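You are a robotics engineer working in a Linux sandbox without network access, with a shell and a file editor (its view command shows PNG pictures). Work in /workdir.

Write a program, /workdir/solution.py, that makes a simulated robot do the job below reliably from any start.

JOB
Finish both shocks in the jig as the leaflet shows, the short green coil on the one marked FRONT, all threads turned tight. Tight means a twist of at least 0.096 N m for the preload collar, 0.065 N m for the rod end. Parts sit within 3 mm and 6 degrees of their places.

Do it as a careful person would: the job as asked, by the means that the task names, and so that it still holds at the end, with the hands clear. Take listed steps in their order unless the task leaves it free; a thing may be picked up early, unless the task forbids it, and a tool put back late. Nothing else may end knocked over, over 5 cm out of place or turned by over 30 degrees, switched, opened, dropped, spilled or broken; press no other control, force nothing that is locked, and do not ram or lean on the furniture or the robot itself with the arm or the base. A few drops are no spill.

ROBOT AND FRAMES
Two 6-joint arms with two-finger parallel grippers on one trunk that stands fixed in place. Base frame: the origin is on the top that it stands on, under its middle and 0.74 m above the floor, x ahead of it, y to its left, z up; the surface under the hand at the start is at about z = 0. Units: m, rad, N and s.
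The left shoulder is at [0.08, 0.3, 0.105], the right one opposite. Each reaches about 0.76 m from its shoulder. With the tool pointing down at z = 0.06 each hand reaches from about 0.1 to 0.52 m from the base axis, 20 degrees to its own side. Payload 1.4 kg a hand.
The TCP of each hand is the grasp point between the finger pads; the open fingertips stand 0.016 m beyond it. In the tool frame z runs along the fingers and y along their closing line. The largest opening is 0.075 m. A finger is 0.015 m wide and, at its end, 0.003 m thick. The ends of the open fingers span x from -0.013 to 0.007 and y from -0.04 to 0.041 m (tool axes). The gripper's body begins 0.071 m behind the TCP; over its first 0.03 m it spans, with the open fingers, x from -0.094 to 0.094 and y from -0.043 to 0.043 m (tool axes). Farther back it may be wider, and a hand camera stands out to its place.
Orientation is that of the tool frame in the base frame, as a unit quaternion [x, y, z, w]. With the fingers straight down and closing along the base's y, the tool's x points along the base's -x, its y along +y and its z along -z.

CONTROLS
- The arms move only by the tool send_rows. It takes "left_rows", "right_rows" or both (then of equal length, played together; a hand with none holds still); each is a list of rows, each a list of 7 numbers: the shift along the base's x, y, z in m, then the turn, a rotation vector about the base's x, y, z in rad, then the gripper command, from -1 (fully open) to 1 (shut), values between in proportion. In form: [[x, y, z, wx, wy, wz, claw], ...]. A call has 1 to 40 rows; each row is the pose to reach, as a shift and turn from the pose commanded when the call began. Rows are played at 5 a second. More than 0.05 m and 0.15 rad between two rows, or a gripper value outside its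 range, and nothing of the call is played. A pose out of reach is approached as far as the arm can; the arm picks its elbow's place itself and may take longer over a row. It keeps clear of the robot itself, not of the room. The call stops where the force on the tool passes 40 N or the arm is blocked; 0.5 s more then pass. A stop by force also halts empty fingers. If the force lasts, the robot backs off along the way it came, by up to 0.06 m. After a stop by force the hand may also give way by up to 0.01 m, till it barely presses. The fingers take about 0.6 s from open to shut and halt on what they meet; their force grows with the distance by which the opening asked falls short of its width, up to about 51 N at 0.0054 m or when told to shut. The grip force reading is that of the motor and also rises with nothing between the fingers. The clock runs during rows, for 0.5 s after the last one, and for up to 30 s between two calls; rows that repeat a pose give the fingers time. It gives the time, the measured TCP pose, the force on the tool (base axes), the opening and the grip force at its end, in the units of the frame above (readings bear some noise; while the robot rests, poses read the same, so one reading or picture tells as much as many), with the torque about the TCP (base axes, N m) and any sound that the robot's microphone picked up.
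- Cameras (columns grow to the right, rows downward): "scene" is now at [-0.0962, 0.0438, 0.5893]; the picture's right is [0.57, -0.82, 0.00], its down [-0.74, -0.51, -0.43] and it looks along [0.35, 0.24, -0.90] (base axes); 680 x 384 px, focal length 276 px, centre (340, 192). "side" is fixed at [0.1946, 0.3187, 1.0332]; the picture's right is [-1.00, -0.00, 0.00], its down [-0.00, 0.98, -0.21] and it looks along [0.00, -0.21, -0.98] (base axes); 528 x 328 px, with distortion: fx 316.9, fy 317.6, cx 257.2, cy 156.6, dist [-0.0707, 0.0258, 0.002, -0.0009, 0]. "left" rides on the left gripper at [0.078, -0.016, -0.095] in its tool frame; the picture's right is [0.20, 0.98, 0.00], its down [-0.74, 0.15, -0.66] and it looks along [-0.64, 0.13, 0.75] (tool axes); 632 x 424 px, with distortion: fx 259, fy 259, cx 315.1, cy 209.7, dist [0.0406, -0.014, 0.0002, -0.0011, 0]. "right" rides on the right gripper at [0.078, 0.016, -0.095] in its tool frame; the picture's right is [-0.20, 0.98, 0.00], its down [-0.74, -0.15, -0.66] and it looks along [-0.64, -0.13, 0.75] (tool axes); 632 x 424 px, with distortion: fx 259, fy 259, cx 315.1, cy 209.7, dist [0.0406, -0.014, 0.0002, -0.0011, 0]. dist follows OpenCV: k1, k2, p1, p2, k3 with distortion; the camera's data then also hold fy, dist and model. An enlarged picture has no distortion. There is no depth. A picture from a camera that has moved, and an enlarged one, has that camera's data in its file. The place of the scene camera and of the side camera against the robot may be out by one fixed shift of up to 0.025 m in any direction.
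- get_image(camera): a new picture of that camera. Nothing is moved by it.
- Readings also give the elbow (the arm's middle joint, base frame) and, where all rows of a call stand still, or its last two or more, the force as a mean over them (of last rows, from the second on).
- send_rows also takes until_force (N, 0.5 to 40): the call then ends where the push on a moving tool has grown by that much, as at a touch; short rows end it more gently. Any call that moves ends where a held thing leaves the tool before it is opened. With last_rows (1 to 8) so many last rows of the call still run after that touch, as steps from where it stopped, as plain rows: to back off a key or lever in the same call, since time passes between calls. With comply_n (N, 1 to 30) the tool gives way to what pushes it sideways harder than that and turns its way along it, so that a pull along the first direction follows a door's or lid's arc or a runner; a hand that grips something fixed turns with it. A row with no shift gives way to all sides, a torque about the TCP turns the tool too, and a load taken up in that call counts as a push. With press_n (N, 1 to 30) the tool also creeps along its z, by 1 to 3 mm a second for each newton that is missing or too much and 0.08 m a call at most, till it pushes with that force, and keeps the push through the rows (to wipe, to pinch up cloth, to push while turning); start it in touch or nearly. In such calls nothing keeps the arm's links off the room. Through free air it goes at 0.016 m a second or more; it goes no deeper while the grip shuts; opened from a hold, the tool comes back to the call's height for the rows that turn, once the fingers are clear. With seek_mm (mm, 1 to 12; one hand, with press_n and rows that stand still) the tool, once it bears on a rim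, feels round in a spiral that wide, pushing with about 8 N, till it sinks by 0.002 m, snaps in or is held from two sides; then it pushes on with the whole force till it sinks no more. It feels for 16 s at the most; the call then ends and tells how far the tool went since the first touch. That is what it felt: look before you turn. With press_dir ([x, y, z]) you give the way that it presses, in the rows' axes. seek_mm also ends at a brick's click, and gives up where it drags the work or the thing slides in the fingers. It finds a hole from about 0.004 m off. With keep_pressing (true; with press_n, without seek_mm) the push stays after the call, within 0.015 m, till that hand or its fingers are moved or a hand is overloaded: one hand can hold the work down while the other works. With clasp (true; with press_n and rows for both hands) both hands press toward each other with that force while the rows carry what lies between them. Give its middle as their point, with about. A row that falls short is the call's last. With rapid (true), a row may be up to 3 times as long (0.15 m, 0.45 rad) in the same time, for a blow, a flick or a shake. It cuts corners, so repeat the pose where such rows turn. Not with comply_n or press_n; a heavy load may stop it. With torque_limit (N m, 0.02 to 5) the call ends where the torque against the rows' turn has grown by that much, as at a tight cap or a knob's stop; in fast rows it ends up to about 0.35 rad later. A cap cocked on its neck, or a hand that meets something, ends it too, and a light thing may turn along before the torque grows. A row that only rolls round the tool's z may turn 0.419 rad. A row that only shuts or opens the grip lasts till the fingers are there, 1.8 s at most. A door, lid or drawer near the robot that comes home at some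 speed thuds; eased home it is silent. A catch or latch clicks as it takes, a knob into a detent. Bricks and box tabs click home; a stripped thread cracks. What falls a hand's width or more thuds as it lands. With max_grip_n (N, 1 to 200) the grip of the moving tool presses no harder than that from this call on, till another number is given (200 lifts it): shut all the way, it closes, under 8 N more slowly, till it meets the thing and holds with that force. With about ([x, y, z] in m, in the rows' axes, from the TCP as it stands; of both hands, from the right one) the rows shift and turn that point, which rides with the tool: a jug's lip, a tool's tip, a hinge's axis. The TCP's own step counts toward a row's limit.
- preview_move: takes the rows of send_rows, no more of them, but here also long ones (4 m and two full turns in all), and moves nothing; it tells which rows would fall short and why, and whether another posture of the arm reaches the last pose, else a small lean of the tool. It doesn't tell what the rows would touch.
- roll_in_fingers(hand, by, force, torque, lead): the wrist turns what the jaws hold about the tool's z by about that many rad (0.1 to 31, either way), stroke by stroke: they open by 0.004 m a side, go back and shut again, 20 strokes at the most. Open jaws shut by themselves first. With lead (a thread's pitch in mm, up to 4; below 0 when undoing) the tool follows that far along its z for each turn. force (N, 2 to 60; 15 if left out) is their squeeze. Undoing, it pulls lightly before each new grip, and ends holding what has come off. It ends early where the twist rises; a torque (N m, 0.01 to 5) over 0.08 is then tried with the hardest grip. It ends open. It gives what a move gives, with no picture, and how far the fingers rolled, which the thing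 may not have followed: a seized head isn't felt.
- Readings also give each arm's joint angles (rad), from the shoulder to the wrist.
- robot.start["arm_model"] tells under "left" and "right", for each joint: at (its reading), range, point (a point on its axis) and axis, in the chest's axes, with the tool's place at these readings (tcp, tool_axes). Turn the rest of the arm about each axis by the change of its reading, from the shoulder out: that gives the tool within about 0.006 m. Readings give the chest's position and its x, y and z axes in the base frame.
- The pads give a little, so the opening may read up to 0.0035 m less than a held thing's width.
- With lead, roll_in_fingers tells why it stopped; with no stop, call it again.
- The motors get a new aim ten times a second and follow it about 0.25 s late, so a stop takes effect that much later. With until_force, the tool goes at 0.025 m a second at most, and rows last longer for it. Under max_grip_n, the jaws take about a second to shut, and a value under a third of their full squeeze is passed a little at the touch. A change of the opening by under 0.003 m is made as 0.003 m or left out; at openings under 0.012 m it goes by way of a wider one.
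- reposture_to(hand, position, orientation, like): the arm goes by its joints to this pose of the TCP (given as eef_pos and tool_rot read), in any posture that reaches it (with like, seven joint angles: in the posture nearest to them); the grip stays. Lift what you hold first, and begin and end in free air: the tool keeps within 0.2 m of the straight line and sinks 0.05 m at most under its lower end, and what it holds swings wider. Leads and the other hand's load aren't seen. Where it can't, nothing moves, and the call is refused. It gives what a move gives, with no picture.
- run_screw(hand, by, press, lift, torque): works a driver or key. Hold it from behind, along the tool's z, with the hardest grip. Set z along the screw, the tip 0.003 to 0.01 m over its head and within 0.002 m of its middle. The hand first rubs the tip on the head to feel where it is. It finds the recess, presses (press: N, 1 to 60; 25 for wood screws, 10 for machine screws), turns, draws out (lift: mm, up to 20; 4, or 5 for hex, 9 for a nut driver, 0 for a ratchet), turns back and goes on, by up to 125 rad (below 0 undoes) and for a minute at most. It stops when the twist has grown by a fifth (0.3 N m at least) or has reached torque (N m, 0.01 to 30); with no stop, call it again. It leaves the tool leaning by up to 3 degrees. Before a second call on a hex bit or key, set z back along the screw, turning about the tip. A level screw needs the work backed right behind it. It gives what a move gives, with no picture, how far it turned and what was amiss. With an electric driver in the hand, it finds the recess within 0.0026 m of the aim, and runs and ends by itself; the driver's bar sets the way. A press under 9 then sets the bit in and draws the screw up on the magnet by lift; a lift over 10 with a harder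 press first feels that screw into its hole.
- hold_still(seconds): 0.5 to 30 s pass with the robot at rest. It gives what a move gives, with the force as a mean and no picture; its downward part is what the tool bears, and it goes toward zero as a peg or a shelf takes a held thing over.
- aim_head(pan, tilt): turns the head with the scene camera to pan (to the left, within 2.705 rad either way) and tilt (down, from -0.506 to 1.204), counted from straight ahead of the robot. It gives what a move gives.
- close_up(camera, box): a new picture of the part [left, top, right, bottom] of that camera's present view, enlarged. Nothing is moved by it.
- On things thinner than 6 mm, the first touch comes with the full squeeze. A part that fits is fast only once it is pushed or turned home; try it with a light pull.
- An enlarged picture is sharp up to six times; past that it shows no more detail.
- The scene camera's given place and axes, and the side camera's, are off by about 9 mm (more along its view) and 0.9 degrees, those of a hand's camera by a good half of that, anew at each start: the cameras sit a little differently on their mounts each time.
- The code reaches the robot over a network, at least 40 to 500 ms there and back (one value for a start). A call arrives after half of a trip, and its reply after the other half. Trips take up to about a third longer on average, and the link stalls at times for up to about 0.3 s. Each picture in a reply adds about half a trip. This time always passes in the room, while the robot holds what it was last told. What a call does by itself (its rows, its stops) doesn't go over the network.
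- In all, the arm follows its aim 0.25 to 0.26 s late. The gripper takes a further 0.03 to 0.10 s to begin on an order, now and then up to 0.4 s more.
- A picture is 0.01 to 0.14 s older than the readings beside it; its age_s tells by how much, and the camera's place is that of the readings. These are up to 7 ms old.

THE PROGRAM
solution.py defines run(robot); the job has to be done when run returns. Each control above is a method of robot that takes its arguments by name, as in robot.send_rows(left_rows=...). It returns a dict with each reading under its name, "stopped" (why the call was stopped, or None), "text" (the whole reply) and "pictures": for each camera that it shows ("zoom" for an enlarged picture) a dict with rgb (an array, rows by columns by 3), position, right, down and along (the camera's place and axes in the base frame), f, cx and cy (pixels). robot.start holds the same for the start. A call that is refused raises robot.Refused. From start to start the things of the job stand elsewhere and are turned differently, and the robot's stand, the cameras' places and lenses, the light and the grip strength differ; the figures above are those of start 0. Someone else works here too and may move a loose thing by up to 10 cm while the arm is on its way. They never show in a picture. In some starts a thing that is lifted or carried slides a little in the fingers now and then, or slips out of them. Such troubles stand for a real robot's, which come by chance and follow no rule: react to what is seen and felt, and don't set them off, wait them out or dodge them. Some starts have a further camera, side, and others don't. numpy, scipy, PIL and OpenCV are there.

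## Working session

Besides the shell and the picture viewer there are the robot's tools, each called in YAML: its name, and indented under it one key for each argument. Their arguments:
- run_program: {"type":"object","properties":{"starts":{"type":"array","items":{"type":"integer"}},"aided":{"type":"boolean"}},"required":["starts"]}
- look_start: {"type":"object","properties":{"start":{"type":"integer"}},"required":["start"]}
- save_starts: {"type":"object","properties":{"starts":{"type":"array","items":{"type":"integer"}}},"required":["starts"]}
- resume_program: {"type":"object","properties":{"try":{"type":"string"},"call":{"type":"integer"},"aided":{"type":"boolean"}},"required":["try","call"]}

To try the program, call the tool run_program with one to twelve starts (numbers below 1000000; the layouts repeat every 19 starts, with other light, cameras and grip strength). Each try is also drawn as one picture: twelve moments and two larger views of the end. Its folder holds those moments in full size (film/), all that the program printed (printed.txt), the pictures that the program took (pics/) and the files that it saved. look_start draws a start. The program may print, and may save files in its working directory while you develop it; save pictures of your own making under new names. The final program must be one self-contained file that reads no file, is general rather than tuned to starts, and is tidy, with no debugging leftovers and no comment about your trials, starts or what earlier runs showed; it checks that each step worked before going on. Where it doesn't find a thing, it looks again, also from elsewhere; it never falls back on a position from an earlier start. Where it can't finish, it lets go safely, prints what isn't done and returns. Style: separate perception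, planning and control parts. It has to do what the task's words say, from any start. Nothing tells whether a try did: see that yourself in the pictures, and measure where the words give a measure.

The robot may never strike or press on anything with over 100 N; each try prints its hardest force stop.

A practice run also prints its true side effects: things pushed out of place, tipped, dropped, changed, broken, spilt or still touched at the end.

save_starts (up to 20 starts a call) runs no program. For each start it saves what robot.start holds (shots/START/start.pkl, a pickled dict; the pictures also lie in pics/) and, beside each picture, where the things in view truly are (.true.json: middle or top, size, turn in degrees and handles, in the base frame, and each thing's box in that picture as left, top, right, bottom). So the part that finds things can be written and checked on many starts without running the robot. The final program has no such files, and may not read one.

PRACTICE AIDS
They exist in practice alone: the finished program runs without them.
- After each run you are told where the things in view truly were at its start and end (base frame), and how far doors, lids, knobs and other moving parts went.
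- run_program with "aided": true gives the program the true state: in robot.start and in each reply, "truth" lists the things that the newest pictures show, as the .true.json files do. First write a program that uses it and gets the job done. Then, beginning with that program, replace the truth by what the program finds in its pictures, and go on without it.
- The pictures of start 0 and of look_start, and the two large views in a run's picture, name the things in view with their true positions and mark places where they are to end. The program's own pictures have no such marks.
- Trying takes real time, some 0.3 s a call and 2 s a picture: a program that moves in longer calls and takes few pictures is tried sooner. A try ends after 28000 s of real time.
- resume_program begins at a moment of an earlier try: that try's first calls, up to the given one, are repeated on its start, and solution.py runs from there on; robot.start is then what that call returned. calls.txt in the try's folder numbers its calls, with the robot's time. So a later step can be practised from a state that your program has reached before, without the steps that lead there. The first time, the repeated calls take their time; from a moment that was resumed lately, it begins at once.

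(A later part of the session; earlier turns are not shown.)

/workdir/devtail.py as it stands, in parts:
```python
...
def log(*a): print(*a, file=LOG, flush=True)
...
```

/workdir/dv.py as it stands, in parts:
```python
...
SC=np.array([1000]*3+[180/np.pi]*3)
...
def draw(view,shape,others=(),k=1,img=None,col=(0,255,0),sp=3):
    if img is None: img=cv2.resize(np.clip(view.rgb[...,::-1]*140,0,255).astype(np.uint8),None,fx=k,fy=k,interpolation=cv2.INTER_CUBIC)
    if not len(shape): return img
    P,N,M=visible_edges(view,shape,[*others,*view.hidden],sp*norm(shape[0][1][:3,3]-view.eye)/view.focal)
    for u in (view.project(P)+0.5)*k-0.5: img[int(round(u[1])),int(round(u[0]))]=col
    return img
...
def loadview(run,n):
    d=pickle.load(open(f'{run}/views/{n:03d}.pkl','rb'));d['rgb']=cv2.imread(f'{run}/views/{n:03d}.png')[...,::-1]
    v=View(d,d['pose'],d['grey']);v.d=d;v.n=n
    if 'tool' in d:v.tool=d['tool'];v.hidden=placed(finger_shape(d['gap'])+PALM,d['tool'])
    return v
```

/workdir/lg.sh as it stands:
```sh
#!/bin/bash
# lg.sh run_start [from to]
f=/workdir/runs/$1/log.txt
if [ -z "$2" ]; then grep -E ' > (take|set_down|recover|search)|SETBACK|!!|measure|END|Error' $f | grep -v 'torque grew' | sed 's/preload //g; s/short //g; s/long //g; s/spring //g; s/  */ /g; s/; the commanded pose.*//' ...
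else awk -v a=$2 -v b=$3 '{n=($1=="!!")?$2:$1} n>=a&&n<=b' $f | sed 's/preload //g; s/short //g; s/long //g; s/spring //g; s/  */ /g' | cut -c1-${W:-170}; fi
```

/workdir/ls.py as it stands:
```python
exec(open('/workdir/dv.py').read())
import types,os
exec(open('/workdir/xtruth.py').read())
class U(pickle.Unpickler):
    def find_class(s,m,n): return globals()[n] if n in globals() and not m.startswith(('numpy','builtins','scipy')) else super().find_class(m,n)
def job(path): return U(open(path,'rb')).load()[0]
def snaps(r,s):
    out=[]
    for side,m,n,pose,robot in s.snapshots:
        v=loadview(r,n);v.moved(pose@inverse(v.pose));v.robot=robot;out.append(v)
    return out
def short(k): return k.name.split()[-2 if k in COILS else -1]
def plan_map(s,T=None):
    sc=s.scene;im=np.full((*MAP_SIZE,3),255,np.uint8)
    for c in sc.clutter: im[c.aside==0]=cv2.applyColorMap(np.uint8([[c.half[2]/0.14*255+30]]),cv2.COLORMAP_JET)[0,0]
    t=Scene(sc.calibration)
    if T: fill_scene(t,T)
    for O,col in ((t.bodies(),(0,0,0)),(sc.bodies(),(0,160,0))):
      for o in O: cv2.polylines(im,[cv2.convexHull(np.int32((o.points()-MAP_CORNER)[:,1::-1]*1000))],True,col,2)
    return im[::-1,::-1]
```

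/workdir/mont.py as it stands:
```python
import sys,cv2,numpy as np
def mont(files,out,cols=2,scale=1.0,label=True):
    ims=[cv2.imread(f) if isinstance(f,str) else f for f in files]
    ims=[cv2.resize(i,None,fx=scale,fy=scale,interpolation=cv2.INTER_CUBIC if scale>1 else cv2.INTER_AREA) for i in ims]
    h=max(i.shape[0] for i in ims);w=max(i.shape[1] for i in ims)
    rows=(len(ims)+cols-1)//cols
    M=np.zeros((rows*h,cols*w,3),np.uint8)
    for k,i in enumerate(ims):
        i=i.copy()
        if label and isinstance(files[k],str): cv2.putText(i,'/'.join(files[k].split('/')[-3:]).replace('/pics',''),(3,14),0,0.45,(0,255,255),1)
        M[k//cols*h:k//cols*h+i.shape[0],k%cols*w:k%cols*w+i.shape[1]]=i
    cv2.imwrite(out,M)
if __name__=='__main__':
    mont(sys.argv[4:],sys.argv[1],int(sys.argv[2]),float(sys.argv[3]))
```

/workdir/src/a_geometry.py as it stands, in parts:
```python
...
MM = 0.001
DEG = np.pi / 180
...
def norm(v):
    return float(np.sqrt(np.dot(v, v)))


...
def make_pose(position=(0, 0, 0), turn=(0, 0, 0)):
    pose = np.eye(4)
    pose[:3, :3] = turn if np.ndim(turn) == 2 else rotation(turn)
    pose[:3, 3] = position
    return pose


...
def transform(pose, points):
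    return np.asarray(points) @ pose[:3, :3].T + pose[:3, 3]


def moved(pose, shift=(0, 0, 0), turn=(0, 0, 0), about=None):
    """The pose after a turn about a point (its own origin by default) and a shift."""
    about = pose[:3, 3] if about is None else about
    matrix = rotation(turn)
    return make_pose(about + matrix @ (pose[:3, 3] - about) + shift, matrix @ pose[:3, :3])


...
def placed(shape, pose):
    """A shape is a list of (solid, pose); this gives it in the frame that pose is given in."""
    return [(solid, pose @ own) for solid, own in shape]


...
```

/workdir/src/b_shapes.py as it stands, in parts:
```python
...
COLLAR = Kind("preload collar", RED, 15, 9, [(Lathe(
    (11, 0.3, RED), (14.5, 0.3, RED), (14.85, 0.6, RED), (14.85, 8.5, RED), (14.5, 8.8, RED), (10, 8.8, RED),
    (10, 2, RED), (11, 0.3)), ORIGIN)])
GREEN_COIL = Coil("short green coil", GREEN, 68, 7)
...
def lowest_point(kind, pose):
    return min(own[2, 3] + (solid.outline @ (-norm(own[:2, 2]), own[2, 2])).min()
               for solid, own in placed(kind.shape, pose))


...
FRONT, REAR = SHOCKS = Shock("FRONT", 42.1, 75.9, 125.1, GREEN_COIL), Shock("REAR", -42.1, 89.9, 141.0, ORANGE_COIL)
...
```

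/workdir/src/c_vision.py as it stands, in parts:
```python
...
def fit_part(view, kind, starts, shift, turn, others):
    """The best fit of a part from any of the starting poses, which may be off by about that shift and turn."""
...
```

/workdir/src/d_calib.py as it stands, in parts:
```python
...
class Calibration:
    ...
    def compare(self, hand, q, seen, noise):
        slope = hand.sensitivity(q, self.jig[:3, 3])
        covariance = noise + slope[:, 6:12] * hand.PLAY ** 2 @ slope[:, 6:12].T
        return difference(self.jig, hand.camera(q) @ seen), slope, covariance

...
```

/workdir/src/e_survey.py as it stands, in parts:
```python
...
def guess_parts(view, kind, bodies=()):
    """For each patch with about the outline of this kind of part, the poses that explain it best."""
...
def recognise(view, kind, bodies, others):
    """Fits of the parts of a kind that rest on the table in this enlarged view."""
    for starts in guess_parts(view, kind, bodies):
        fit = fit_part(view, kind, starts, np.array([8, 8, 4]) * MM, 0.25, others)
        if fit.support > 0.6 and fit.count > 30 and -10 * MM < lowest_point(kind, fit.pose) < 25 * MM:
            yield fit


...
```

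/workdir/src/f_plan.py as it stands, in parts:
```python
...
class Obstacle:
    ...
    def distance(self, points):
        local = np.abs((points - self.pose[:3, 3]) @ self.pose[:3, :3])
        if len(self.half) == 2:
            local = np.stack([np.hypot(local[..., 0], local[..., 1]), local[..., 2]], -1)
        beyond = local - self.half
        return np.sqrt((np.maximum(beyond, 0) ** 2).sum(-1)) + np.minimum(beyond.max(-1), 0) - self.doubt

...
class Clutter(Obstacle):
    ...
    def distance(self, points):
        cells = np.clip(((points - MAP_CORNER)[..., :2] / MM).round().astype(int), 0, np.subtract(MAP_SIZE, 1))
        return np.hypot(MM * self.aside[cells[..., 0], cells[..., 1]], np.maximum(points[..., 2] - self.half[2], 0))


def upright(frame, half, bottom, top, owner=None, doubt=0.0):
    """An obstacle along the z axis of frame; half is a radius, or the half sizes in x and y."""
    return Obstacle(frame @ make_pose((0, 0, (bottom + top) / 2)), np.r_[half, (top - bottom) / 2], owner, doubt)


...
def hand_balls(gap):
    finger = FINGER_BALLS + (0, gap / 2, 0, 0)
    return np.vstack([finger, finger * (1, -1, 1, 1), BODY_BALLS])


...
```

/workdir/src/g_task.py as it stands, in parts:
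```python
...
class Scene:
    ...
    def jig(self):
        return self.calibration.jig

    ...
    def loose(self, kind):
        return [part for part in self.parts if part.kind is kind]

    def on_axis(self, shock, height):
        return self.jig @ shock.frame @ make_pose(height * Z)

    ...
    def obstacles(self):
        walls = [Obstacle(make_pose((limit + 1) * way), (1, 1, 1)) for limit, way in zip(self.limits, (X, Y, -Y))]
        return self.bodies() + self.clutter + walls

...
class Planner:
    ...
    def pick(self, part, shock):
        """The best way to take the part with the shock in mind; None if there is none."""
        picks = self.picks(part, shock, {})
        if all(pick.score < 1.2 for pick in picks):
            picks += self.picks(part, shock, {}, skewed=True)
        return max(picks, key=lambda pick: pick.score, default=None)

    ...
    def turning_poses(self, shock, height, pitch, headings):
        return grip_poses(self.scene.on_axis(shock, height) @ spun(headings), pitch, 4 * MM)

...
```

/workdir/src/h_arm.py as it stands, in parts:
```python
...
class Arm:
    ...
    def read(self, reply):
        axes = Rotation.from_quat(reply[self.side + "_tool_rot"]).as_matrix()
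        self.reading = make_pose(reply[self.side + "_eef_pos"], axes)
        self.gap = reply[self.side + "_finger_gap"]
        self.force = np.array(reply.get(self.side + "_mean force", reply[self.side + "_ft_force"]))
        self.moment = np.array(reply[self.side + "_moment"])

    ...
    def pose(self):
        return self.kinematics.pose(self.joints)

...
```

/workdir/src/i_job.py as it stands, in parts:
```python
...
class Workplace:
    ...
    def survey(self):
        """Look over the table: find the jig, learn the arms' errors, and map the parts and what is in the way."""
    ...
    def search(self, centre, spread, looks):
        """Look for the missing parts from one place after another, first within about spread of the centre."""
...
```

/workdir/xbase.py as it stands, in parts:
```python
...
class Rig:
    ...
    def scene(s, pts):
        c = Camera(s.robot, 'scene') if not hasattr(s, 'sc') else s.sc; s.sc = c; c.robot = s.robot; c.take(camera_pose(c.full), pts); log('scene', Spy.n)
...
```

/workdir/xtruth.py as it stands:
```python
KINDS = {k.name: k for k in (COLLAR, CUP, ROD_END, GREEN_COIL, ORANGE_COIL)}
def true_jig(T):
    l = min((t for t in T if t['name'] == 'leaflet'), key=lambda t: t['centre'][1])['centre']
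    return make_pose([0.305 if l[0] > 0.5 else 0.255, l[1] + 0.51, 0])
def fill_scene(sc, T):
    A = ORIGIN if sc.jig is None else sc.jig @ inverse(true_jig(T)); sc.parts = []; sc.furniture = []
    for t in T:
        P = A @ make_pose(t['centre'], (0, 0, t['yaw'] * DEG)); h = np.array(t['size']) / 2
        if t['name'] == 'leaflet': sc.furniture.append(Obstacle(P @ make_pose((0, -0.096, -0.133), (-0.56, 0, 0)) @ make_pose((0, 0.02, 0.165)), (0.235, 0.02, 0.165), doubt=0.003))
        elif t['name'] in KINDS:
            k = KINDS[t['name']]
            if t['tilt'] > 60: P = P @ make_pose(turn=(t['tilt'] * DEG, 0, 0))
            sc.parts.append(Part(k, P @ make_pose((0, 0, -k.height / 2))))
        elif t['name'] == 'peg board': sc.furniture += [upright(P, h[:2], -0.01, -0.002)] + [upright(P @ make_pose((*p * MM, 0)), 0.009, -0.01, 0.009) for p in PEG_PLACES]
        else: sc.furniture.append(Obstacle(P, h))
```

```bash
cd /workdir; python3 mont.py v/a.png 3 0.7 runs/029_start42/views/097.png runs/029_start42/views/102.png runs/029_start42/views/352.png runs/029_start43/views/317.png runs/029_start43/views/321.png runs/029_start43/views/585.png; ls runs/029_start43; grep -n "green" runs/029_start43/log.txt | head -5 | cut -c1-400; for s in 39 48; do echo == $s; ./lg.sh 029_start$s | grep -B1 -A3 SETBACK; done
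```

```text
calls.txt
done0.pkl
done1.pkl
done2.pkl
done3.pkl
done4.pkl
done5.pkl
done6.pkl
film
film.png
log.txt
pics
printed.txt
solution.py
survey.pkl
views
28: 70 fit_part short green coil -> Fit(0.80,231,<[ 298.3 -207.     1.3] z[ 0.03 -0.    1.  ]>)
41:PARTS [preload collar<[253.5 -59.5   0.5] z[-0.01  0.01  1.  ]>, short green coil<[ 298.3 -207.     1.3] z[ 0.03 -0.    1.  ]>, rod end<[191.  -28.    7.3] z[-0.21 -0.96 -0.16]>, preload collar<[ 295.5 -354.    -0.2] z[0.   0.01 1.  ]>, spring cup<[ 108.3 -108.7   -0.3] z[-0.  0.  1.]>, spring cup<[ 141.2 -252.    -0.1] z[-0.    0.01  1.  ]>, long orange coil<[202.7 187.5  -6.3] z[-0.01 -0.02  
249:314 > complete short green coil FRONT t=641
250: 314 > take Pick(right short green coil<[ 298.3 -207.     1.3] z[ 0.03 -0.    1.  ]> 4.19 th20 w35 True) t=641
252:  317 fit_part short green coil -> Fit(0.27,78,<[ 303.3 -203.1    0.2] z[-0.24  0.05  0.97]>)
== 39
 143 > take Pick(left collar<[197.7 25.5 0.7] z[-0. 0.01 1. ]> 4.24 th29 w39 True) t=215
 147 SETBACK in take: the collar is not where it was
 147 > recover t=227
 148 > search [0.2 0.03 0.01] 0.1200 8 t=229
 172 > take Pick(left collar<[182.1 -25. 1.7] z[ 0.01 -0.01 1. ]> 4.31 th20 w39 True) t=275
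--
 424 > take Pick(right orange coil<[227.6 96.4 8.8] z[-0.1 0.65 0.75]> 4.23 th70 w35 True) t=808
 429 SETBACK in take: the orange coil is not where it was
 429 > recover t=822
 429 > search [0.22 0.12 0.04] 0.1200 8 t=822
 441 > take Pick(right orange coil<[222.8 169.5 7.1] z[0.01 0.02 1. ]> 4.24 th40 w35 True) t=844
--
 !! 704 send_rows stopped in row 20 (left hand): the arm was blocked
 704 SETBACK in follow: stopped in row 20 (left hand): the arm was blocked
 !! 705 send_rows stopped in row 4 (left hand): the held thing left the tool
 705 SETBACK in follow: stopped in row 4 (left hand): the held thing left the tool
 !! 706 send_rows None ['stops so far: 1']
 !! 707 send_rows None ['stops so far: 1']
 !! 708 send_rows None ['stops so far: 1']
--
 !! 728 send_rows stopped in row 20 (left hand): the arm was blocked
 728 SETBACK in follow: stopped in row 20 (left hand): the arm was blocked
 !! 729 send_rows stopped in row 4 (left hand): the arm was blocked
 729 SETBACK in follow: stopped in row 4 (left hand): the arm was blocked
 !! 730 send_rows None ['stops so far: 3']
 !! 731 send_rows None ['stops so far: 3']
 !! 732 send_rows None ['stops so far: 3']
== 48
 104 > take Pick(left collar<[136.7 -71.7 1.1] z[-0. 0.01 1. ]> 4.28 th29 w39 True) t=124
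 108 SETBACK in take: the collar is not where it was
 108 > recover t=135
 109 > search [ 0.14 -0.07 0.01] 0.1200 8 t=137
 113 > take Pick(left collar<[130.3 -13.6 4. ] z[0.01 0.02 1. ]> 4.31 th20 w39 True) t=144
--
 317 > take Pick(right green coil<[266.6 -80.5 11.3] z[-0.31 -0.92 0.26]> 3.27 th-49 w35 True) t=602
 324 SETBACK in take: the green coil is not where it was
 324 > recover t=615
 325 > search [ 0.25 -0.11 0.02] 0.1200 8 t=617
 328 > take Pick(right green coil<[266.4 -77.3 9.2] z[-0.29 -0.94 0.2 ]> 2.12 th-49 w35 True) t=619
--
 610 > take Pick(left rod end<[454.1 273.4 5.8] z[ 0.18 0.97 -0.13]> -0.56 th-58 w27 False) t=1220
 624 SETBACK in check_hold: the rod end can't be made out in the fingers
 624 SETBACK in take: the rod end can't be made out in the fingers
 624 > recover t=1246
 626 > set_down left REAR t=1249
 629 SETBACK in check_hold: the rod end can't be made out in the fingers
 634 > take Pick(right rod end<[106. -74.3 10.3] z[ 0.99 -0.01 -0.13]> 3.67 th84 w23 True) t=1269
 638 SETBACK in take: the rod end is not where it was
 638 > recover t=1281
 639 > search [ 0.12 -0.07 0.01] 0.1200 8 t=1283
 642 > take Pick(left rod end<[109.3 -79.1 8.7] z[ 0.83 0.53 -0.18]> 3.58 th84 w23 True) t=1285
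 !! 679 send_rows stopped in row 19 (right hand): the held thing left the tool
 679 SETBACK in follow: stopped in row 19 (right hand): the held thing left the tool
 739 measure rod end REAR -> -0.0001
END cpu 54.329228875
```

View /workdir/v/a.png

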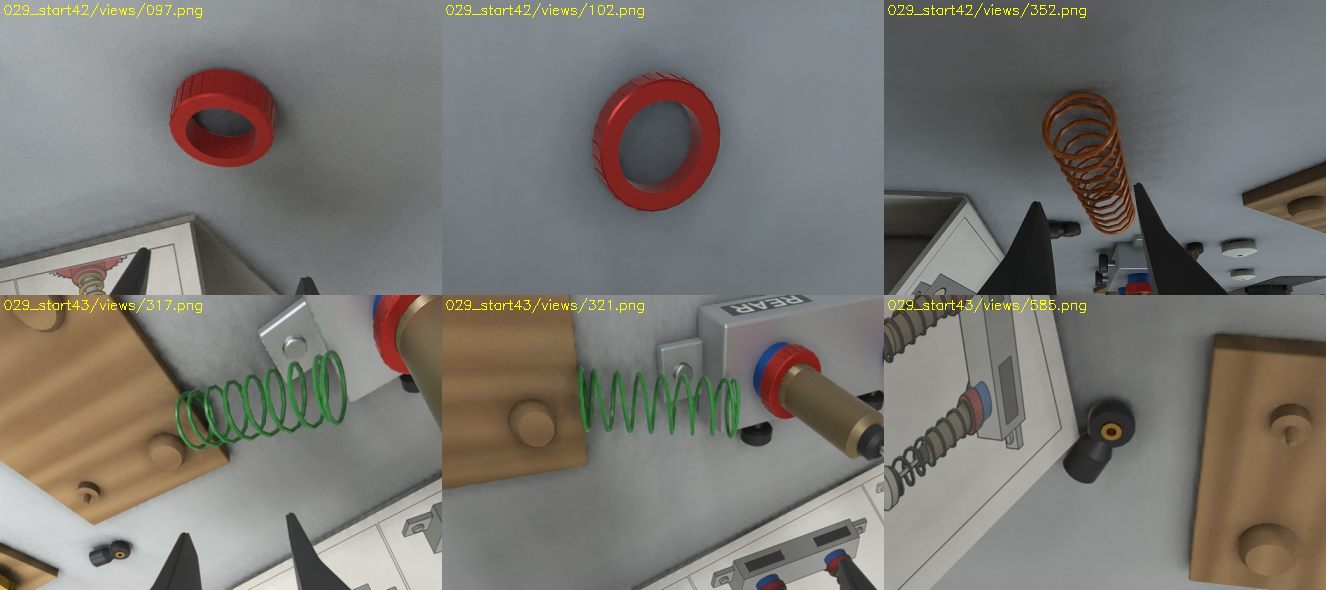

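```bash
cd /workdir; cat > t18.py <<'E'
exec(open('ls.py').read())
r='runs/029_start42';v=loadview(r,97)
P=make_pose((.3858,-.1429,.0025))
im=draw(v,placed(COLLAR.shape,P))
for f in recognise(v,COLLAR,[],[]): print(f.support,f.count,f.pose[:3,3]*1000); im=draw(v,placed(COLLAR.shape,f.pose),img=im,col=(255,0,255))
s=job(r+'/survey.pkl');print([ (t['name'],t['centre']) for t in s.T if 'collar' in t['name']], s.scene.jig[:3,3], true_jig(s.T)[:3,3])
r='runs/029_start43'
fs=sorted(glob.glob(r+'/views/*.png'));print([int(f[-7:-4]) for f in fs if 60<int(f[-7:-4])<318])
mont([im]+[f'{r}/views/{n:03d}.png' for n in (69,70,110,116,118,121)],'v/a.png',4,0.55)
E
python3 t18.py; ./lg.sh 029_start43 108 128
```

```text
[('preload collar', [0.393, -0.149, 0.005]), ('preload collar', [0.214, 0.109, 0.005])] [0.3  0.11 0.  ] [0.3  0.11 0.  ]
[62, 64, 66, 68, 69, 70, 71, 72, 73, 76, 77, 78, 79, 82, 85, 86, 89, 90, 94, 96, 98, 104, 105, 111, 112, 115, 117, 119, 124, 126, 127, 130, 131, 141, 146, 169, 186, 187, 192, 194, 196, 202, 204, 205, 209, 210, 219, 220, 230, 235, 245, 246, 248, 249, 251, 252, 254, 258, 281, 304, 313, 314, 317]
 108 > search [ 0.28 -0.06 0.18] 0.1200 8 t=152
 110 visit [ 0.28 -0.05 0.01] -> right
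 112 fit_part collar -> Fit(0.77,130,<[251.9 -62.6 -0.9] z[ 0. -0.01 1. ]>)
 112 > take Pick(right collar<[ 295.5 -354. -0.2] z[0. 0.01 1. ]> 4.03 th20 w39 True) t=158
 114 settle -> [-0.6 -0.7 -0.7 0.1 0.2 0.3]
 115 fit_part collar -> Fit(0.86,151,<[ 293.2 -350.8 -1.3] z[0.01 0.01 1. ]>)
 116 settle -> [ 0.2 -0.4 0.1 -0.1 0.1 0. ]
 117 fit_part collar -> Fit(0.85,155,<[ 292.9 -351.5 -1. ] z[0.01 0.01 1. ]>)
 118 settle -> [-0.1 0.2 -0.4 -0. 0.2 0.1]
 119 fit_part collar -> Fit(0.81,162,<[ 292.9 -350.8 -0.9] z[0.01 0.01 1. ]>)
 121 settle -> [0.1 0.2 0. 0.1 0. 0.4]
 123 follow -> lag [-3. 1.2 -5.2] j[ -4 -8 -14 6 0 -4] F[-0.4 -0.5 -1.8] M[ 0.01 -0.03 -0.03] gap 28.4 part <[ 289.4 -350.2 31.2] z[0.02 0.01 1. ]>
 124 fit_part collar -> Fit(0.92,160,<[ 289.5 -351. 31.2] z[0.02 0.01 1. ]>)
 124 check_hold right -> collar<[ 3.2 -0.1 18.9] z[-0.34 0. -0.94]>([0.298, -0.352, 0.036], -33.0, 1, {'foo
 124 > run t=181
 126 add_jig -> Fit(0.81,157,<[295.7 -87.3 -2.5] z[ 0.01 -0. 1. ]>)[-0. -0.6 -1.1 -1.4 2.2 0. ]
 127 fit_part collar -> Fit(0.97,175,<[297.6 -50. 140.6] z[-0.02 0. 1. ]>)
 127 check_hold right -> collar<[ 3.6 -0.1 18.7] z[-0.33 0. -0.94]>([0.305, -0.051, 0.145], 99.0, 1, {'foot
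 128 follow -> lag [-1.4 -1.9 -1.9] j[ -3 4 -11 0 -12 -12] F[-1.8 -1.5 -1.1] M[-0.03 0. -0.01] gap 28.0 part <[298.6 -47. 133.3] z[-0. 0. 1.]>[ WARN:0@0.427] global loadsave.cpp:275 findDecoder imread_('runs/029_start43/views/110.png'): can't open/read file: check file path/integrity
[ WARN:0@0.427] global loadsave.cpp:275 findDecoder imread_('runs/029_start43/views/116.png'): can't open/read file: check file path/integrity
[ WARN:0@0.427] global loadsave.cpp:275 findDecoder imread_('runs/029_start43/views/118.png'): can't open/read file: check file path/integrity
[ WARN:0@0.427] global loadsave.cpp:275 findDecoder imread_('runs/029_start43/views/121.png'): can't open/read file: check file path/integrity
Traceback (most recent call last):
  File "/workdir/t18.py", line 9, in <module>
    mont([im]+[f'{r}/views/{n:03d}.png' for n in (69,70,110,116,118,121)],'v/a.png',4,0.55)
    ~~~~^^^^^^^^^^^^^^^^^^^^^^^^^^^^^^^^^^^^^^^^^^^^^^^^^^^^^^^^^^^^^^^^^^^^^^^^^^^^^^^^^^^
  File "/workdir/mont.py", line 4, in mont
    ims=[cv2.resize(i,None,fx=scale,fy=scale,interpolation=cv2.INTER_CUBIC if scale>1 else cv2.INTER_AREA) for i in ims]
         ~~~~~~~~~~^^^^^^^^^^^^^^^^^^^^^^^^^^^^^^^^^^^^^^^^^^^^^^^^^^^^^^^^^^^^^^^^^^^^^^^^^^^^^^^^^^^^^^^
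cv2.error: OpenCV(4.12.0) /io/opencv/modules/imgproc/src/resize.cpp:4208: error: (-215:Assertion failed) !ssize.empty() in function 'resize'
```

```bash
cd /workdir; sed -i 's/(69,70,110,116,118,121)/(69,70,111,115,126,186,219)/' t18.py; python3 t18.py >/dev/null
```

```text
(no output)
```

View /workdir/v/a.png

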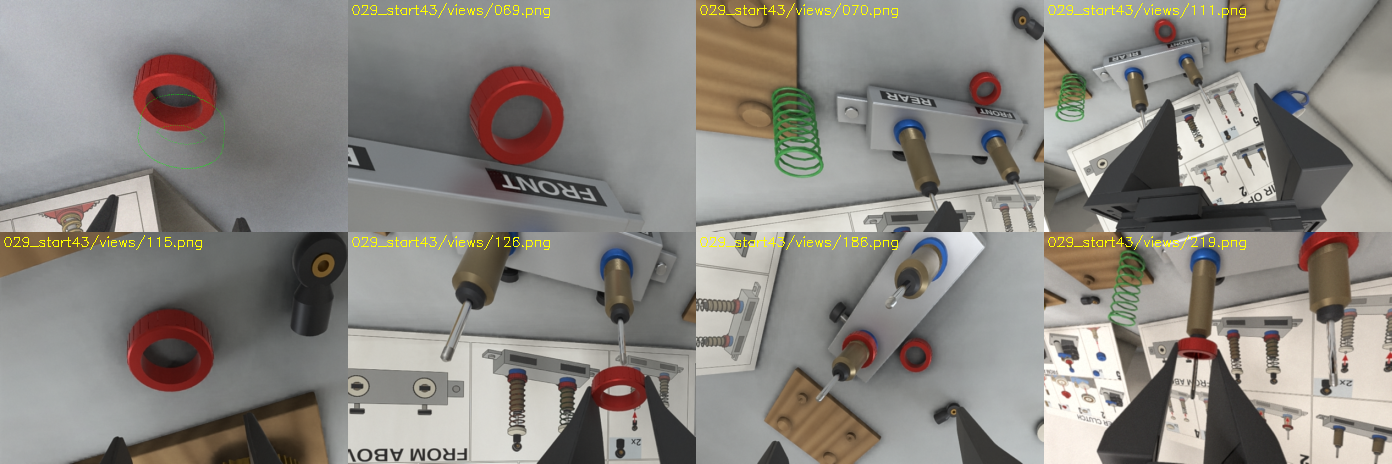

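```bash
cd /workdir; cat > t18.py <<'E'
exec(open('ls.py').read())
r='runs/029_start42';v=loadview(r,97)
P=make_pose((.3858,-.1429,.0025))
for st in guess_parts(v,COLLAR):
    f=fit_part(v,COLLAR,st,np.array([8,8,8])*MM,.25,[]);print(st[0][:3,3]*1000,f.support,f.count,f.pose[:3,3]*1000,f.pose[:3,2])
print(v.d['motors'],v.eye)
s=job(r+'/survey.pkl');s2=job(r+'/done2.pkl')
for j in (s,s2):
  for a in j.arms: print(a.side,a.model.errors[:3]*1000,a.model.errors[3:]/DEG)
print(s.scene.jig[:3,3]*1000,s2.scene.jig[:3,3]*1000,true_jig(s.T)[:3,3]*1000)
for h,q,seen,noise in s.calibration.sightings: print(s.calibration.hands.index(h),q,s.calibration.compare(h,q,seen,noise)[0]*SC)
r='runs/029_start43'
mont([f'{r}/views/{n:03d}.png' for n in (230,235,245,248,251,254,258,281,304,313)],'v/a.png',4,0.55)
E
python3 t18.py;  ./lg.sh 029_start43 226 262
```

```text
[ 366.26 -133.1     5.15] 0.88268156424581 158 [ 383.98 -146.75  -14.42] [ 0.01 -0.01  1.  ]
[-0.94  0.79  0.74  1.03 -0.09 -0.27] [ 0.29 -0.07  0.1 ]
left [ 1.64  4.26 -3.24] [ 0.06 -0.25  0.   -0.57  0.23 -0.29  1.93 -1.61  2.73  0.    0.18  0.02  0.27  0.67  0.  ]
right [-1.58  2.88  7.27] [-0.24 -0.58  0.27  1.1   0.49 -0.33  0.63  2.19 -0.15  0.    0.02  0.04  0.44  0.7  -0.  ]
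left [ 1.56  4.26 -3.26] [ 0.05 -0.2   0.01  0.18  0.56 -0.52  2.14 -1.31  3.48  0.    0.02  0.02  0.1   0.16  0.  ]
right [-1.62  2.94  7.27] [-0.22 -0.56  0.29  1.21  1.01 -0.69  0.68  2.35  0.04  0.    0.01  0.01  0.55  0.62 -0.  ]
[300.48 112.38   0.  ] [300.87 113.73   0.  ] [305. 110.   0.]
0 [-0.24 -0.3   1.5   1.68  0.    0.  ] [ 1.12 -3.3   2.35 -0.56 -0.27  0.18]
1 [ 1.01 -0.21  1.11  1.67  0.    0.  ] [-0.17  1.42  0.1   0.1  -0.17 -0.02]
1 [ 0.56 -0.2   1.11  1.66  0.   -0.  ] [ 1.79  5.13  2.72  0.46 -0.26 -0.09]
0 [-0.84 -0.3   1.49  1.67  0.    0.  ] [ 0.06 -0.54 -0.09  0.11 -0.06  0.18]
0 [-1.39 -0.3   1.49  1.67  0.   -0.01] [ 0.68  2.23 -1.55  0.79 -0.31  0.17]
0 [-0.22 -0.9   1.77  1.53  0.2  -1.67] [ 0.3  -1.41  0.22 -0.01 -0.64 -0.4 ]
0 [-0.83 -0.25  1.53  1.55 -0.38 -0.47] [-0.36  0.6   0.18  0.17 -0.    0.2 ]
1 [ 1.04 -0.17  1.5   1.04 -0.01  0.27] [ 2.3  -0.2  -0.06  0.01 -0.16 -0.05]
1 [ 0.9   0.16  1.2   1.14 -0.14  0.68] [ 1.06  0.7   0.91 -0.04 -0.23  0.06]
1 [1.17 0.5  0.61 1.59 0.33 1.45] [ 2.34 -0.76  0.25 -0.22 -0.21 -0.4 ]
1 [1.03 0.21 0.95 1.45 0.07 1.5 ] [-0.1  -0.06  0.26 -0.04 -0.04 -0.02]
 227 follow -> lag [0.7 1.1 2.3] j[ -3 16 -21 18 -4 -2] F[-0.3 4.1 -3. ] M[-0.08 -0.01 0.01] gap 39.8
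 227 > tighten collar REAR t=441
 227 strokes collar REAR -> Strokes(right p-10 [ 40. -90.])
 227 strokes collar REAR -> Strokes(right p-10 [ 40. -90.])
 227 > run t=441
 230 add_jig -> Fit(0.80,72,<[295.7 -87.6 -0.8] z[0.01 0. 1. ]>)[-0.8 -0.3 -0.2 -0. 1.4 -0.1]
 232 settle -> [-0.4 -0.3 -0.5 -0.2 0. -0.1]
 233 follow -> lag [1.7 1.4 3.8] j[ -2 9 7 -3 -2 -10] F[2.6 1.5 0.8] M[-0.06 0.01 -0.05] gap 39.6
 234 follow -> lag [0.1 1. 1.5] j[ 3 1 5 -4 7 -10] F[-0.6 -0.9 -0.1] M[0. 0. 0.] gap 39.6
 235 add_jig -> Fit(0.74,102,<[294.8 -89.9 -0.4] z[0. 0. 1.]>)[-1.8 -0.9 -2.5 -4.7 2. 1. ]
 237 settle -> [ 0.3 0.4 -0.1 -0. -0.1 0.1]
 !! 239 send_rows stopped in row 15 (right hand): the torque grew by the amount asked; the commanded pose is now the measured one ['stopped in row 15 (right hand): the to
 239 SETBACK in follow: stopped in row 15 (right hand): the torque grew by the amount asked; the commanded pose is now the measured one
 240 follow -> lag [1.4 0. 0.3] j[-3 -4 9 -3 -9 11] F[3.5 2.3 2. ] M[-0.93 0.22 0.22] gap 28.4
 240 bears_twist -> True
 240 stroke -> True
 242 follow -> lag [-0.3 1. 2. ] j[ 3 9 -5 4 11 -4] F[-2.1 -1.7 -0.5] M[0.03 0.04 0. ] gap 40.4
 243 follow -> lag [ 0.7 0.5 -0.9] j[ 4 -9 7 -3 7 3] F[-0.4 -0.3 -0.6] M[0.06 0.05 0.04] gap 40.4
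 244 visit [ 0.3 -0.13 0.06] -> right
 245 add_jig -> Fit(0.69,141,<[301.3 -87.2 1.7] z[-0.01 -0. 1. ]>)[ 0.2 -0.1 0.3 1.1 -0.1 -0.9]
 246 fit_part collar -> Fit(0.78,75,<[ 297.2 -130.7 35.8] z[0.02 0.04 1. ]>)
 247 visit [ 0.3 -0.13 0.06] -> right
 248 add_jig -> Fit(0.83,190,<[298.3 -87.1 0.5] z[ 0. -0. 1.]>)[-0. 0.4 1. 3.3 -1.3 2.2]
 249 fit_part collar -> Fit(0.77,75,<[ 298.6 -130. 35.6] z[-0.12 -0.05 0.99]>)
 250 visit [ 0.3 -0.13 0.06] -> right
 251 add_jig -> Fit(0.73,198,<[295.8 -89.4 -0.6] z[0.01 0. 1. ]>)[ 0.9 -0.2 -0.4 -0.9 -2.4 -1.6]
 252 fit_part collar -> Fit(0.80,90,<[ 297.4 -130.2 35.9] z[ 0.02 -0.04 1. ]>)
 252 measure collar REAR -> 0.0036
 252 > tighten collar REAR t=491
 252 strokes collar REAR -> Strokes(right p-10 [ 40. -90.])
 252 strokes collar REAR -> Strokes(right p-10 [ 40. -90.])
 252 > run t=491
 254 add_jig -> Fit(0.79,68,<[296.2 -86.5 0.2] z[ 0. -0. 1.]>)[-0.9 -0.1 -0.1 0. 2.1 -0.4]
 255 settle -> [-0.1 -1. 0. -0.4 0.3 0.3]
 256 follow -> lag [2.2 1. 4.4] j[ 1 10 8 -2 1 -3] F[-1. -1.1 0.9] M[0.02 0.02 0.04] gap 40.2
 257 follow -> lag [0.1 0. 2.1] j[ 5 2 6 -7 8 -3] F[-0.5 -0.5 -0.4] M[ 0.01 0.01 -0.05] gap 40.2
 258 add_jig -> Fit(0.80,106,<[295.2 -89.8 -0.2] z[0. 0.01 1. ]>)[-2.4 -1. -2.3 -5.3 0.7 2.1]
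 260 settle -> [ 0.7 -0. 0. -0.1 -0. -0.1]
 262 follow -> lag [1. 1. 1.2] j[ 4 0 1 5 11 8] F[0.7 0.5 1.7] M[-0.07 -0.04 0.06] gap 27.8
 262 stroke -> False
```

View /workdir/v/a.png

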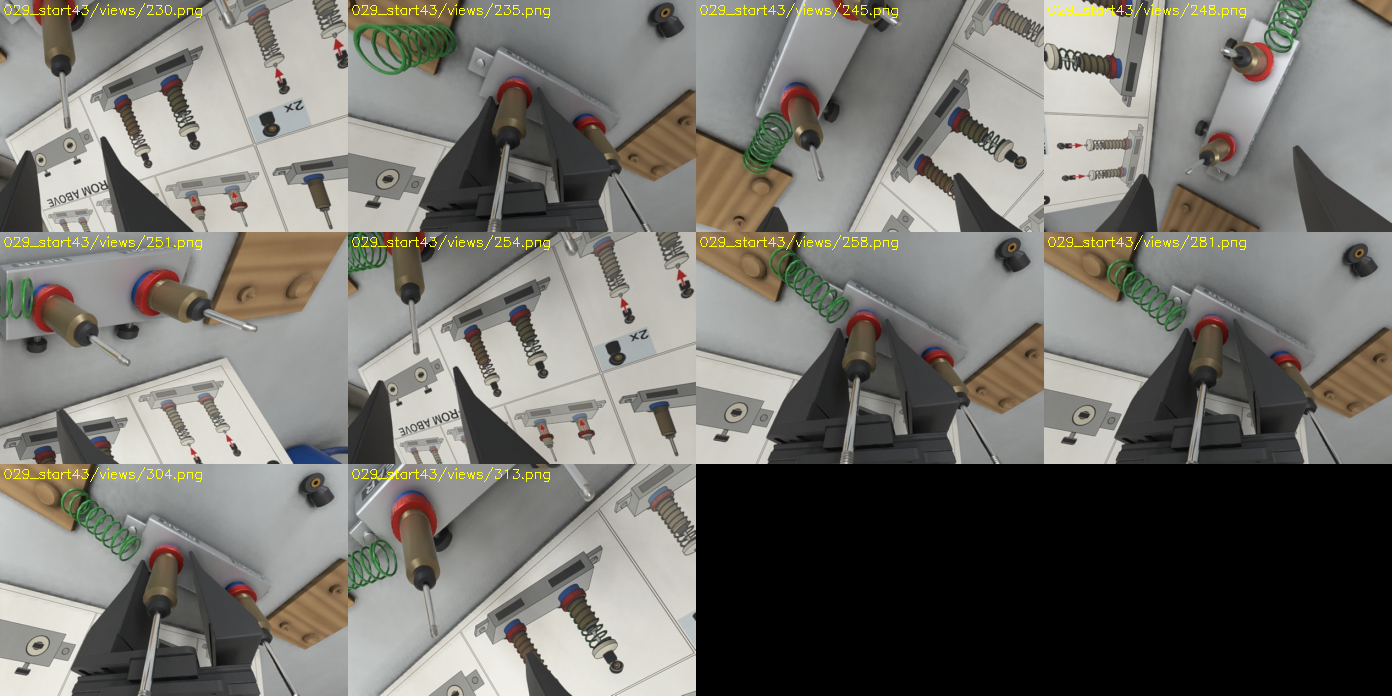

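```bash
cd /workdir; cat > t18.py <<'E'
exec(open('ls.py').read())
r='runs/029_start43'
s=job(r+'/done0.pkl')
for t in s.T: print(t['name'],t['centre'],t['yaw'],t['tilt'],t['size'])
print(s.scene.jig[:3,3]*1000,true_jig(s.T)[:3,3]*1000)
P=s.planner;a=s.arms[1]
s.scene.mounted[REAR].append(COLLAR)
h=np.arange(40,-91,-10)*DEG
tools=P.turning_poses(REAR,.0385,-10*DEG,h)
coil=s.scene.loose(GREEN_COIL)[0]
for dz in (0,7*MM):
  o=upright(moved(coil.pose,dz*Z),.013,0,.068);B=hand_balls(.028)
  D=np.array([o.distance(transform(t,B[:,:3]))-B[:,3] for t in tools]);print((D.min(1)*1000).round(1),B[D[-2].argmin()]*1000)
print(tools[-1])
E
python3 t18.py; grep -n "^23[6-9]\|^240" runs/029_start43/calls.txt | cut -c1-300
```

```text
short green coil [0.301, -0.211, 0.042] -78.0 0 [0.026, 0.026, 0.068]
spring cup [0.148, -0.252, 0.006] 17.0 0 [0.028, 0.028, 0.012]
long orange coil [0.21, 0.186, 0.042] -85.0 0 [0.026, 0.026, 0.084]
spring cup [0.115, -0.109, 0.006] -169.0 0 [0.028, 0.028, 0.012]
preload collar [0.302, -0.352, 0.005] -33.0 0 [0.03, 0.03, 0.009]
rod end [0.353, -0.345, 0.006] 163.0 98 [0.014, 0.012, 0.028]
preload collar [0.262, -0.063, 0.005] 70.0 0 [0.03, 0.03, 0.009]
rod end [0.196, -0.046, 0.006] -13.0 98 [0.014, 0.012, 0.028]
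peg board [0.273, -0.256, 0.01] -96.0 0 [0.1, 0.124, 0.019]
stripped gear [0.309, -0.435, 0.02] -90.0 0 [0.051, 0.051, 0.008]
mug [0.57, 0.3, 0.048] 130.0 0 [0.116, 0.078, 0.095]
leaflet [0.514, -0.112, 0.133] -80.0 0 [0.42, 0.193, 0.265]
gear board [0.265, -0.435, 0.011] -90.0 0 [0.072, 0.164, 0.022]
new gear [0.221, -0.435, 0.02] -90.0 0 [0.051, 0.051, 0.008]
peg board [0.285, 0.088, 0.01] -90.0 0 [0.1, 0.124, 0.019]
leaflet [0.529, -0.6, 0.133] -90.0 0 [0.42, 0.193, 0.265]
[298.12 -88.28   0.  ] [305. -90.   0.]
[46.9 44.3 41.1 38.2 36.1 33.9 29.8 23.7 15.7  9.2  5.8  5.9  6.5 11.4] [-56.8  -26.02 -44.     9.2 ]
[46.9 43.3 39.8 36.7 33.5 31.3 26.9 20.4 12.4  3.7 -0.7 -1.   0.   6.8] [-56.8  -26.02 -44.     9.2 ]
[[-0.    1.   -0.    0.3 ]
 [ 0.98  0.    0.17 -0.13]
 [ 0.17  0.   -0.98  0.05]
 [ 0.    0.    0.    1.  ]]
236:236 461.2 s send_rows
237:237 463.6 s send_rows
238:238 465.1 s send_rows
239:239 468.7 s send_rows
240:240 470.2 s send_rows
```

```bash
cd /workdir
cat > t18.py <<'E'
exec(open('ls.py').read())
import re
for r in sorted(glob.glob('runs/029*')):
  s=job(sorted(glob.glob(r+'/done*.pkl'))[-1]);s0=job(r+'/survey.pkl')
  for a,b in zip(s.arms,s0.arms): print(r[-2:],a.side,a.model.errors[13:17]/DEG,b.model.errors[13:17]/DEG,sum(x[0] is b.model for x in s0.calibration.sightings),sum(x[0] is a.model for x in s.calibration.sightings))
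  on=None
  for l in open(r+'/log.txt'):
    m=re.search(r'> complete rod end (\w+)',l)
    if m: sh=FRONT if m[1]=='FRONT' else REAR; tip=s.scene.on_axis(sh,sh.tip)[:3,3]*1000; on=1; print('\n',sh.name,end=': ')
    if on and '> take' in l: print(re.search(r'Pick\((\w+)',l)[1],re.search(r'th-?\d+',l)[0],end=' ')
    m=re.search(r'follow .*part <\[(.*?)\]',l)
    if on and m:
      d=np.array(m[1].split(),float)-tip
      if norm(d)<15 and d[2]<3: print(d.round(1),end='')
  print()
E
python3 t18.py
```

```text
39 left [0.02 0.05 0.46 0.41] [0.   0.04 0.48 0.81] 8 27
39 right [0.04 0.02 0.52 0.62] [0.04 0.01 0.46 0.66] 7 14

 FRONT: left th-67 [ 3.6 -0.7  0. ][-1.  -1.1 -2.6][-1.  -0.9 -2.6]
 REAR: right th140 left th91 [ 2.2 -1.9  0.7][ 0.1 -2.9  0.5][-1.3 -0.8 -2.6][-1.1  0.  -2.3]
42 left [0.02 0.02 0.1  0.16] [0.18 0.02 0.27 0.67] 5 17
42 right [0.01 0.01 0.55 0.62] [0.02 0.04 0.44 0.7 ] 6 8

43 left [0.04 0.01 0.43 0.61] [0.04 0.   0.71 1.1 ] 7 20
43 right [0.04 0.03 0.63 0.48] [0.12 0.01 0.54 0.62] 7 29

 FRONT: right th92 [ 3.1  3.1 -2.9][ 2.3  3.8 -5.9][ 2.2  3.6 -5. ]right th-59 [3.7 1.4 1.3][ 1.1 -0.3 -1.5][ 0.8 -0.1 -1.5]
 REAR: 
48 left [0.02 0.01 0.67 0.68] [ 0.03 -0.01  0.46  0.93] 8 25
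48 right [ 0.07 -0.01  0.73  0.73] [0.08 0.01 0.7  0.42] 7 22

 FRONT: left th-67 [ 2.1 -1.   0.1][-1.3 -1.7 -2.2][-0.3 -0.4 -2.5]
 REAR: left th-58 right th84 left th84 [ 2.9 -0.9 -0.3][ 1.1 -3.4  0.2][ 0.1  0.  -3.3][-0.   0.4 -3. ]
```

```bash
cd /workdir; cat > t18.py <<'E'
exec(open('ls.py').read())
r='runs/029_start43'
s=job(r+'/done6.pkl');P=s.planner;sc=s.scene
part=sc.parts[0];print(part.centre,lowest_point(part.kind,part.pose))
for o in sc.obstacles():
    d=o.distance(np.array([part.centre]))[0]
    if d<.04: print(type(o).__name__,o.half,d)
for f in sc.furniture: print(f.pose.round(3),f.half)
print(P.pick(part,REAR))
for name in ('furniture','clutter'):
    k=getattr(sc,name);setattr(sc,name,[]);p=P.pick(part,REAR);print(name,p and p.score);setattr(sc,name,k)
cv2.imwrite('v/a.png',plan_map(s,s.T))
E
python3 t18.py
```

```text
[0.37 0.08 0.01] -0.0008509711977707614
Obstacle [0.23 0.17 0.02] 0.0019621446149810503
Obstacle [0.01 0.01] -0.007
Clutter [0.08 0.31 0.01] 0.033
[[ 0.19  0.5  -0.84  0.51]
 [-0.98  0.1  -0.16 -0.11]
 [ 0.    0.86  0.51  0.13]
 [ 0.    0.    0.    1.  ]] [0.23 0.17 0.02]
[[-0.01  0.54 -0.84  0.5 ]
 [-1.   -0.    0.01 -0.53]
 [ 0.    0.84  0.54  0.08]
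 [ 0.    0.    0.    1.  ]] [0.16 0.11 0.02]
None
furniture 3.345954600512545
clutter None
```

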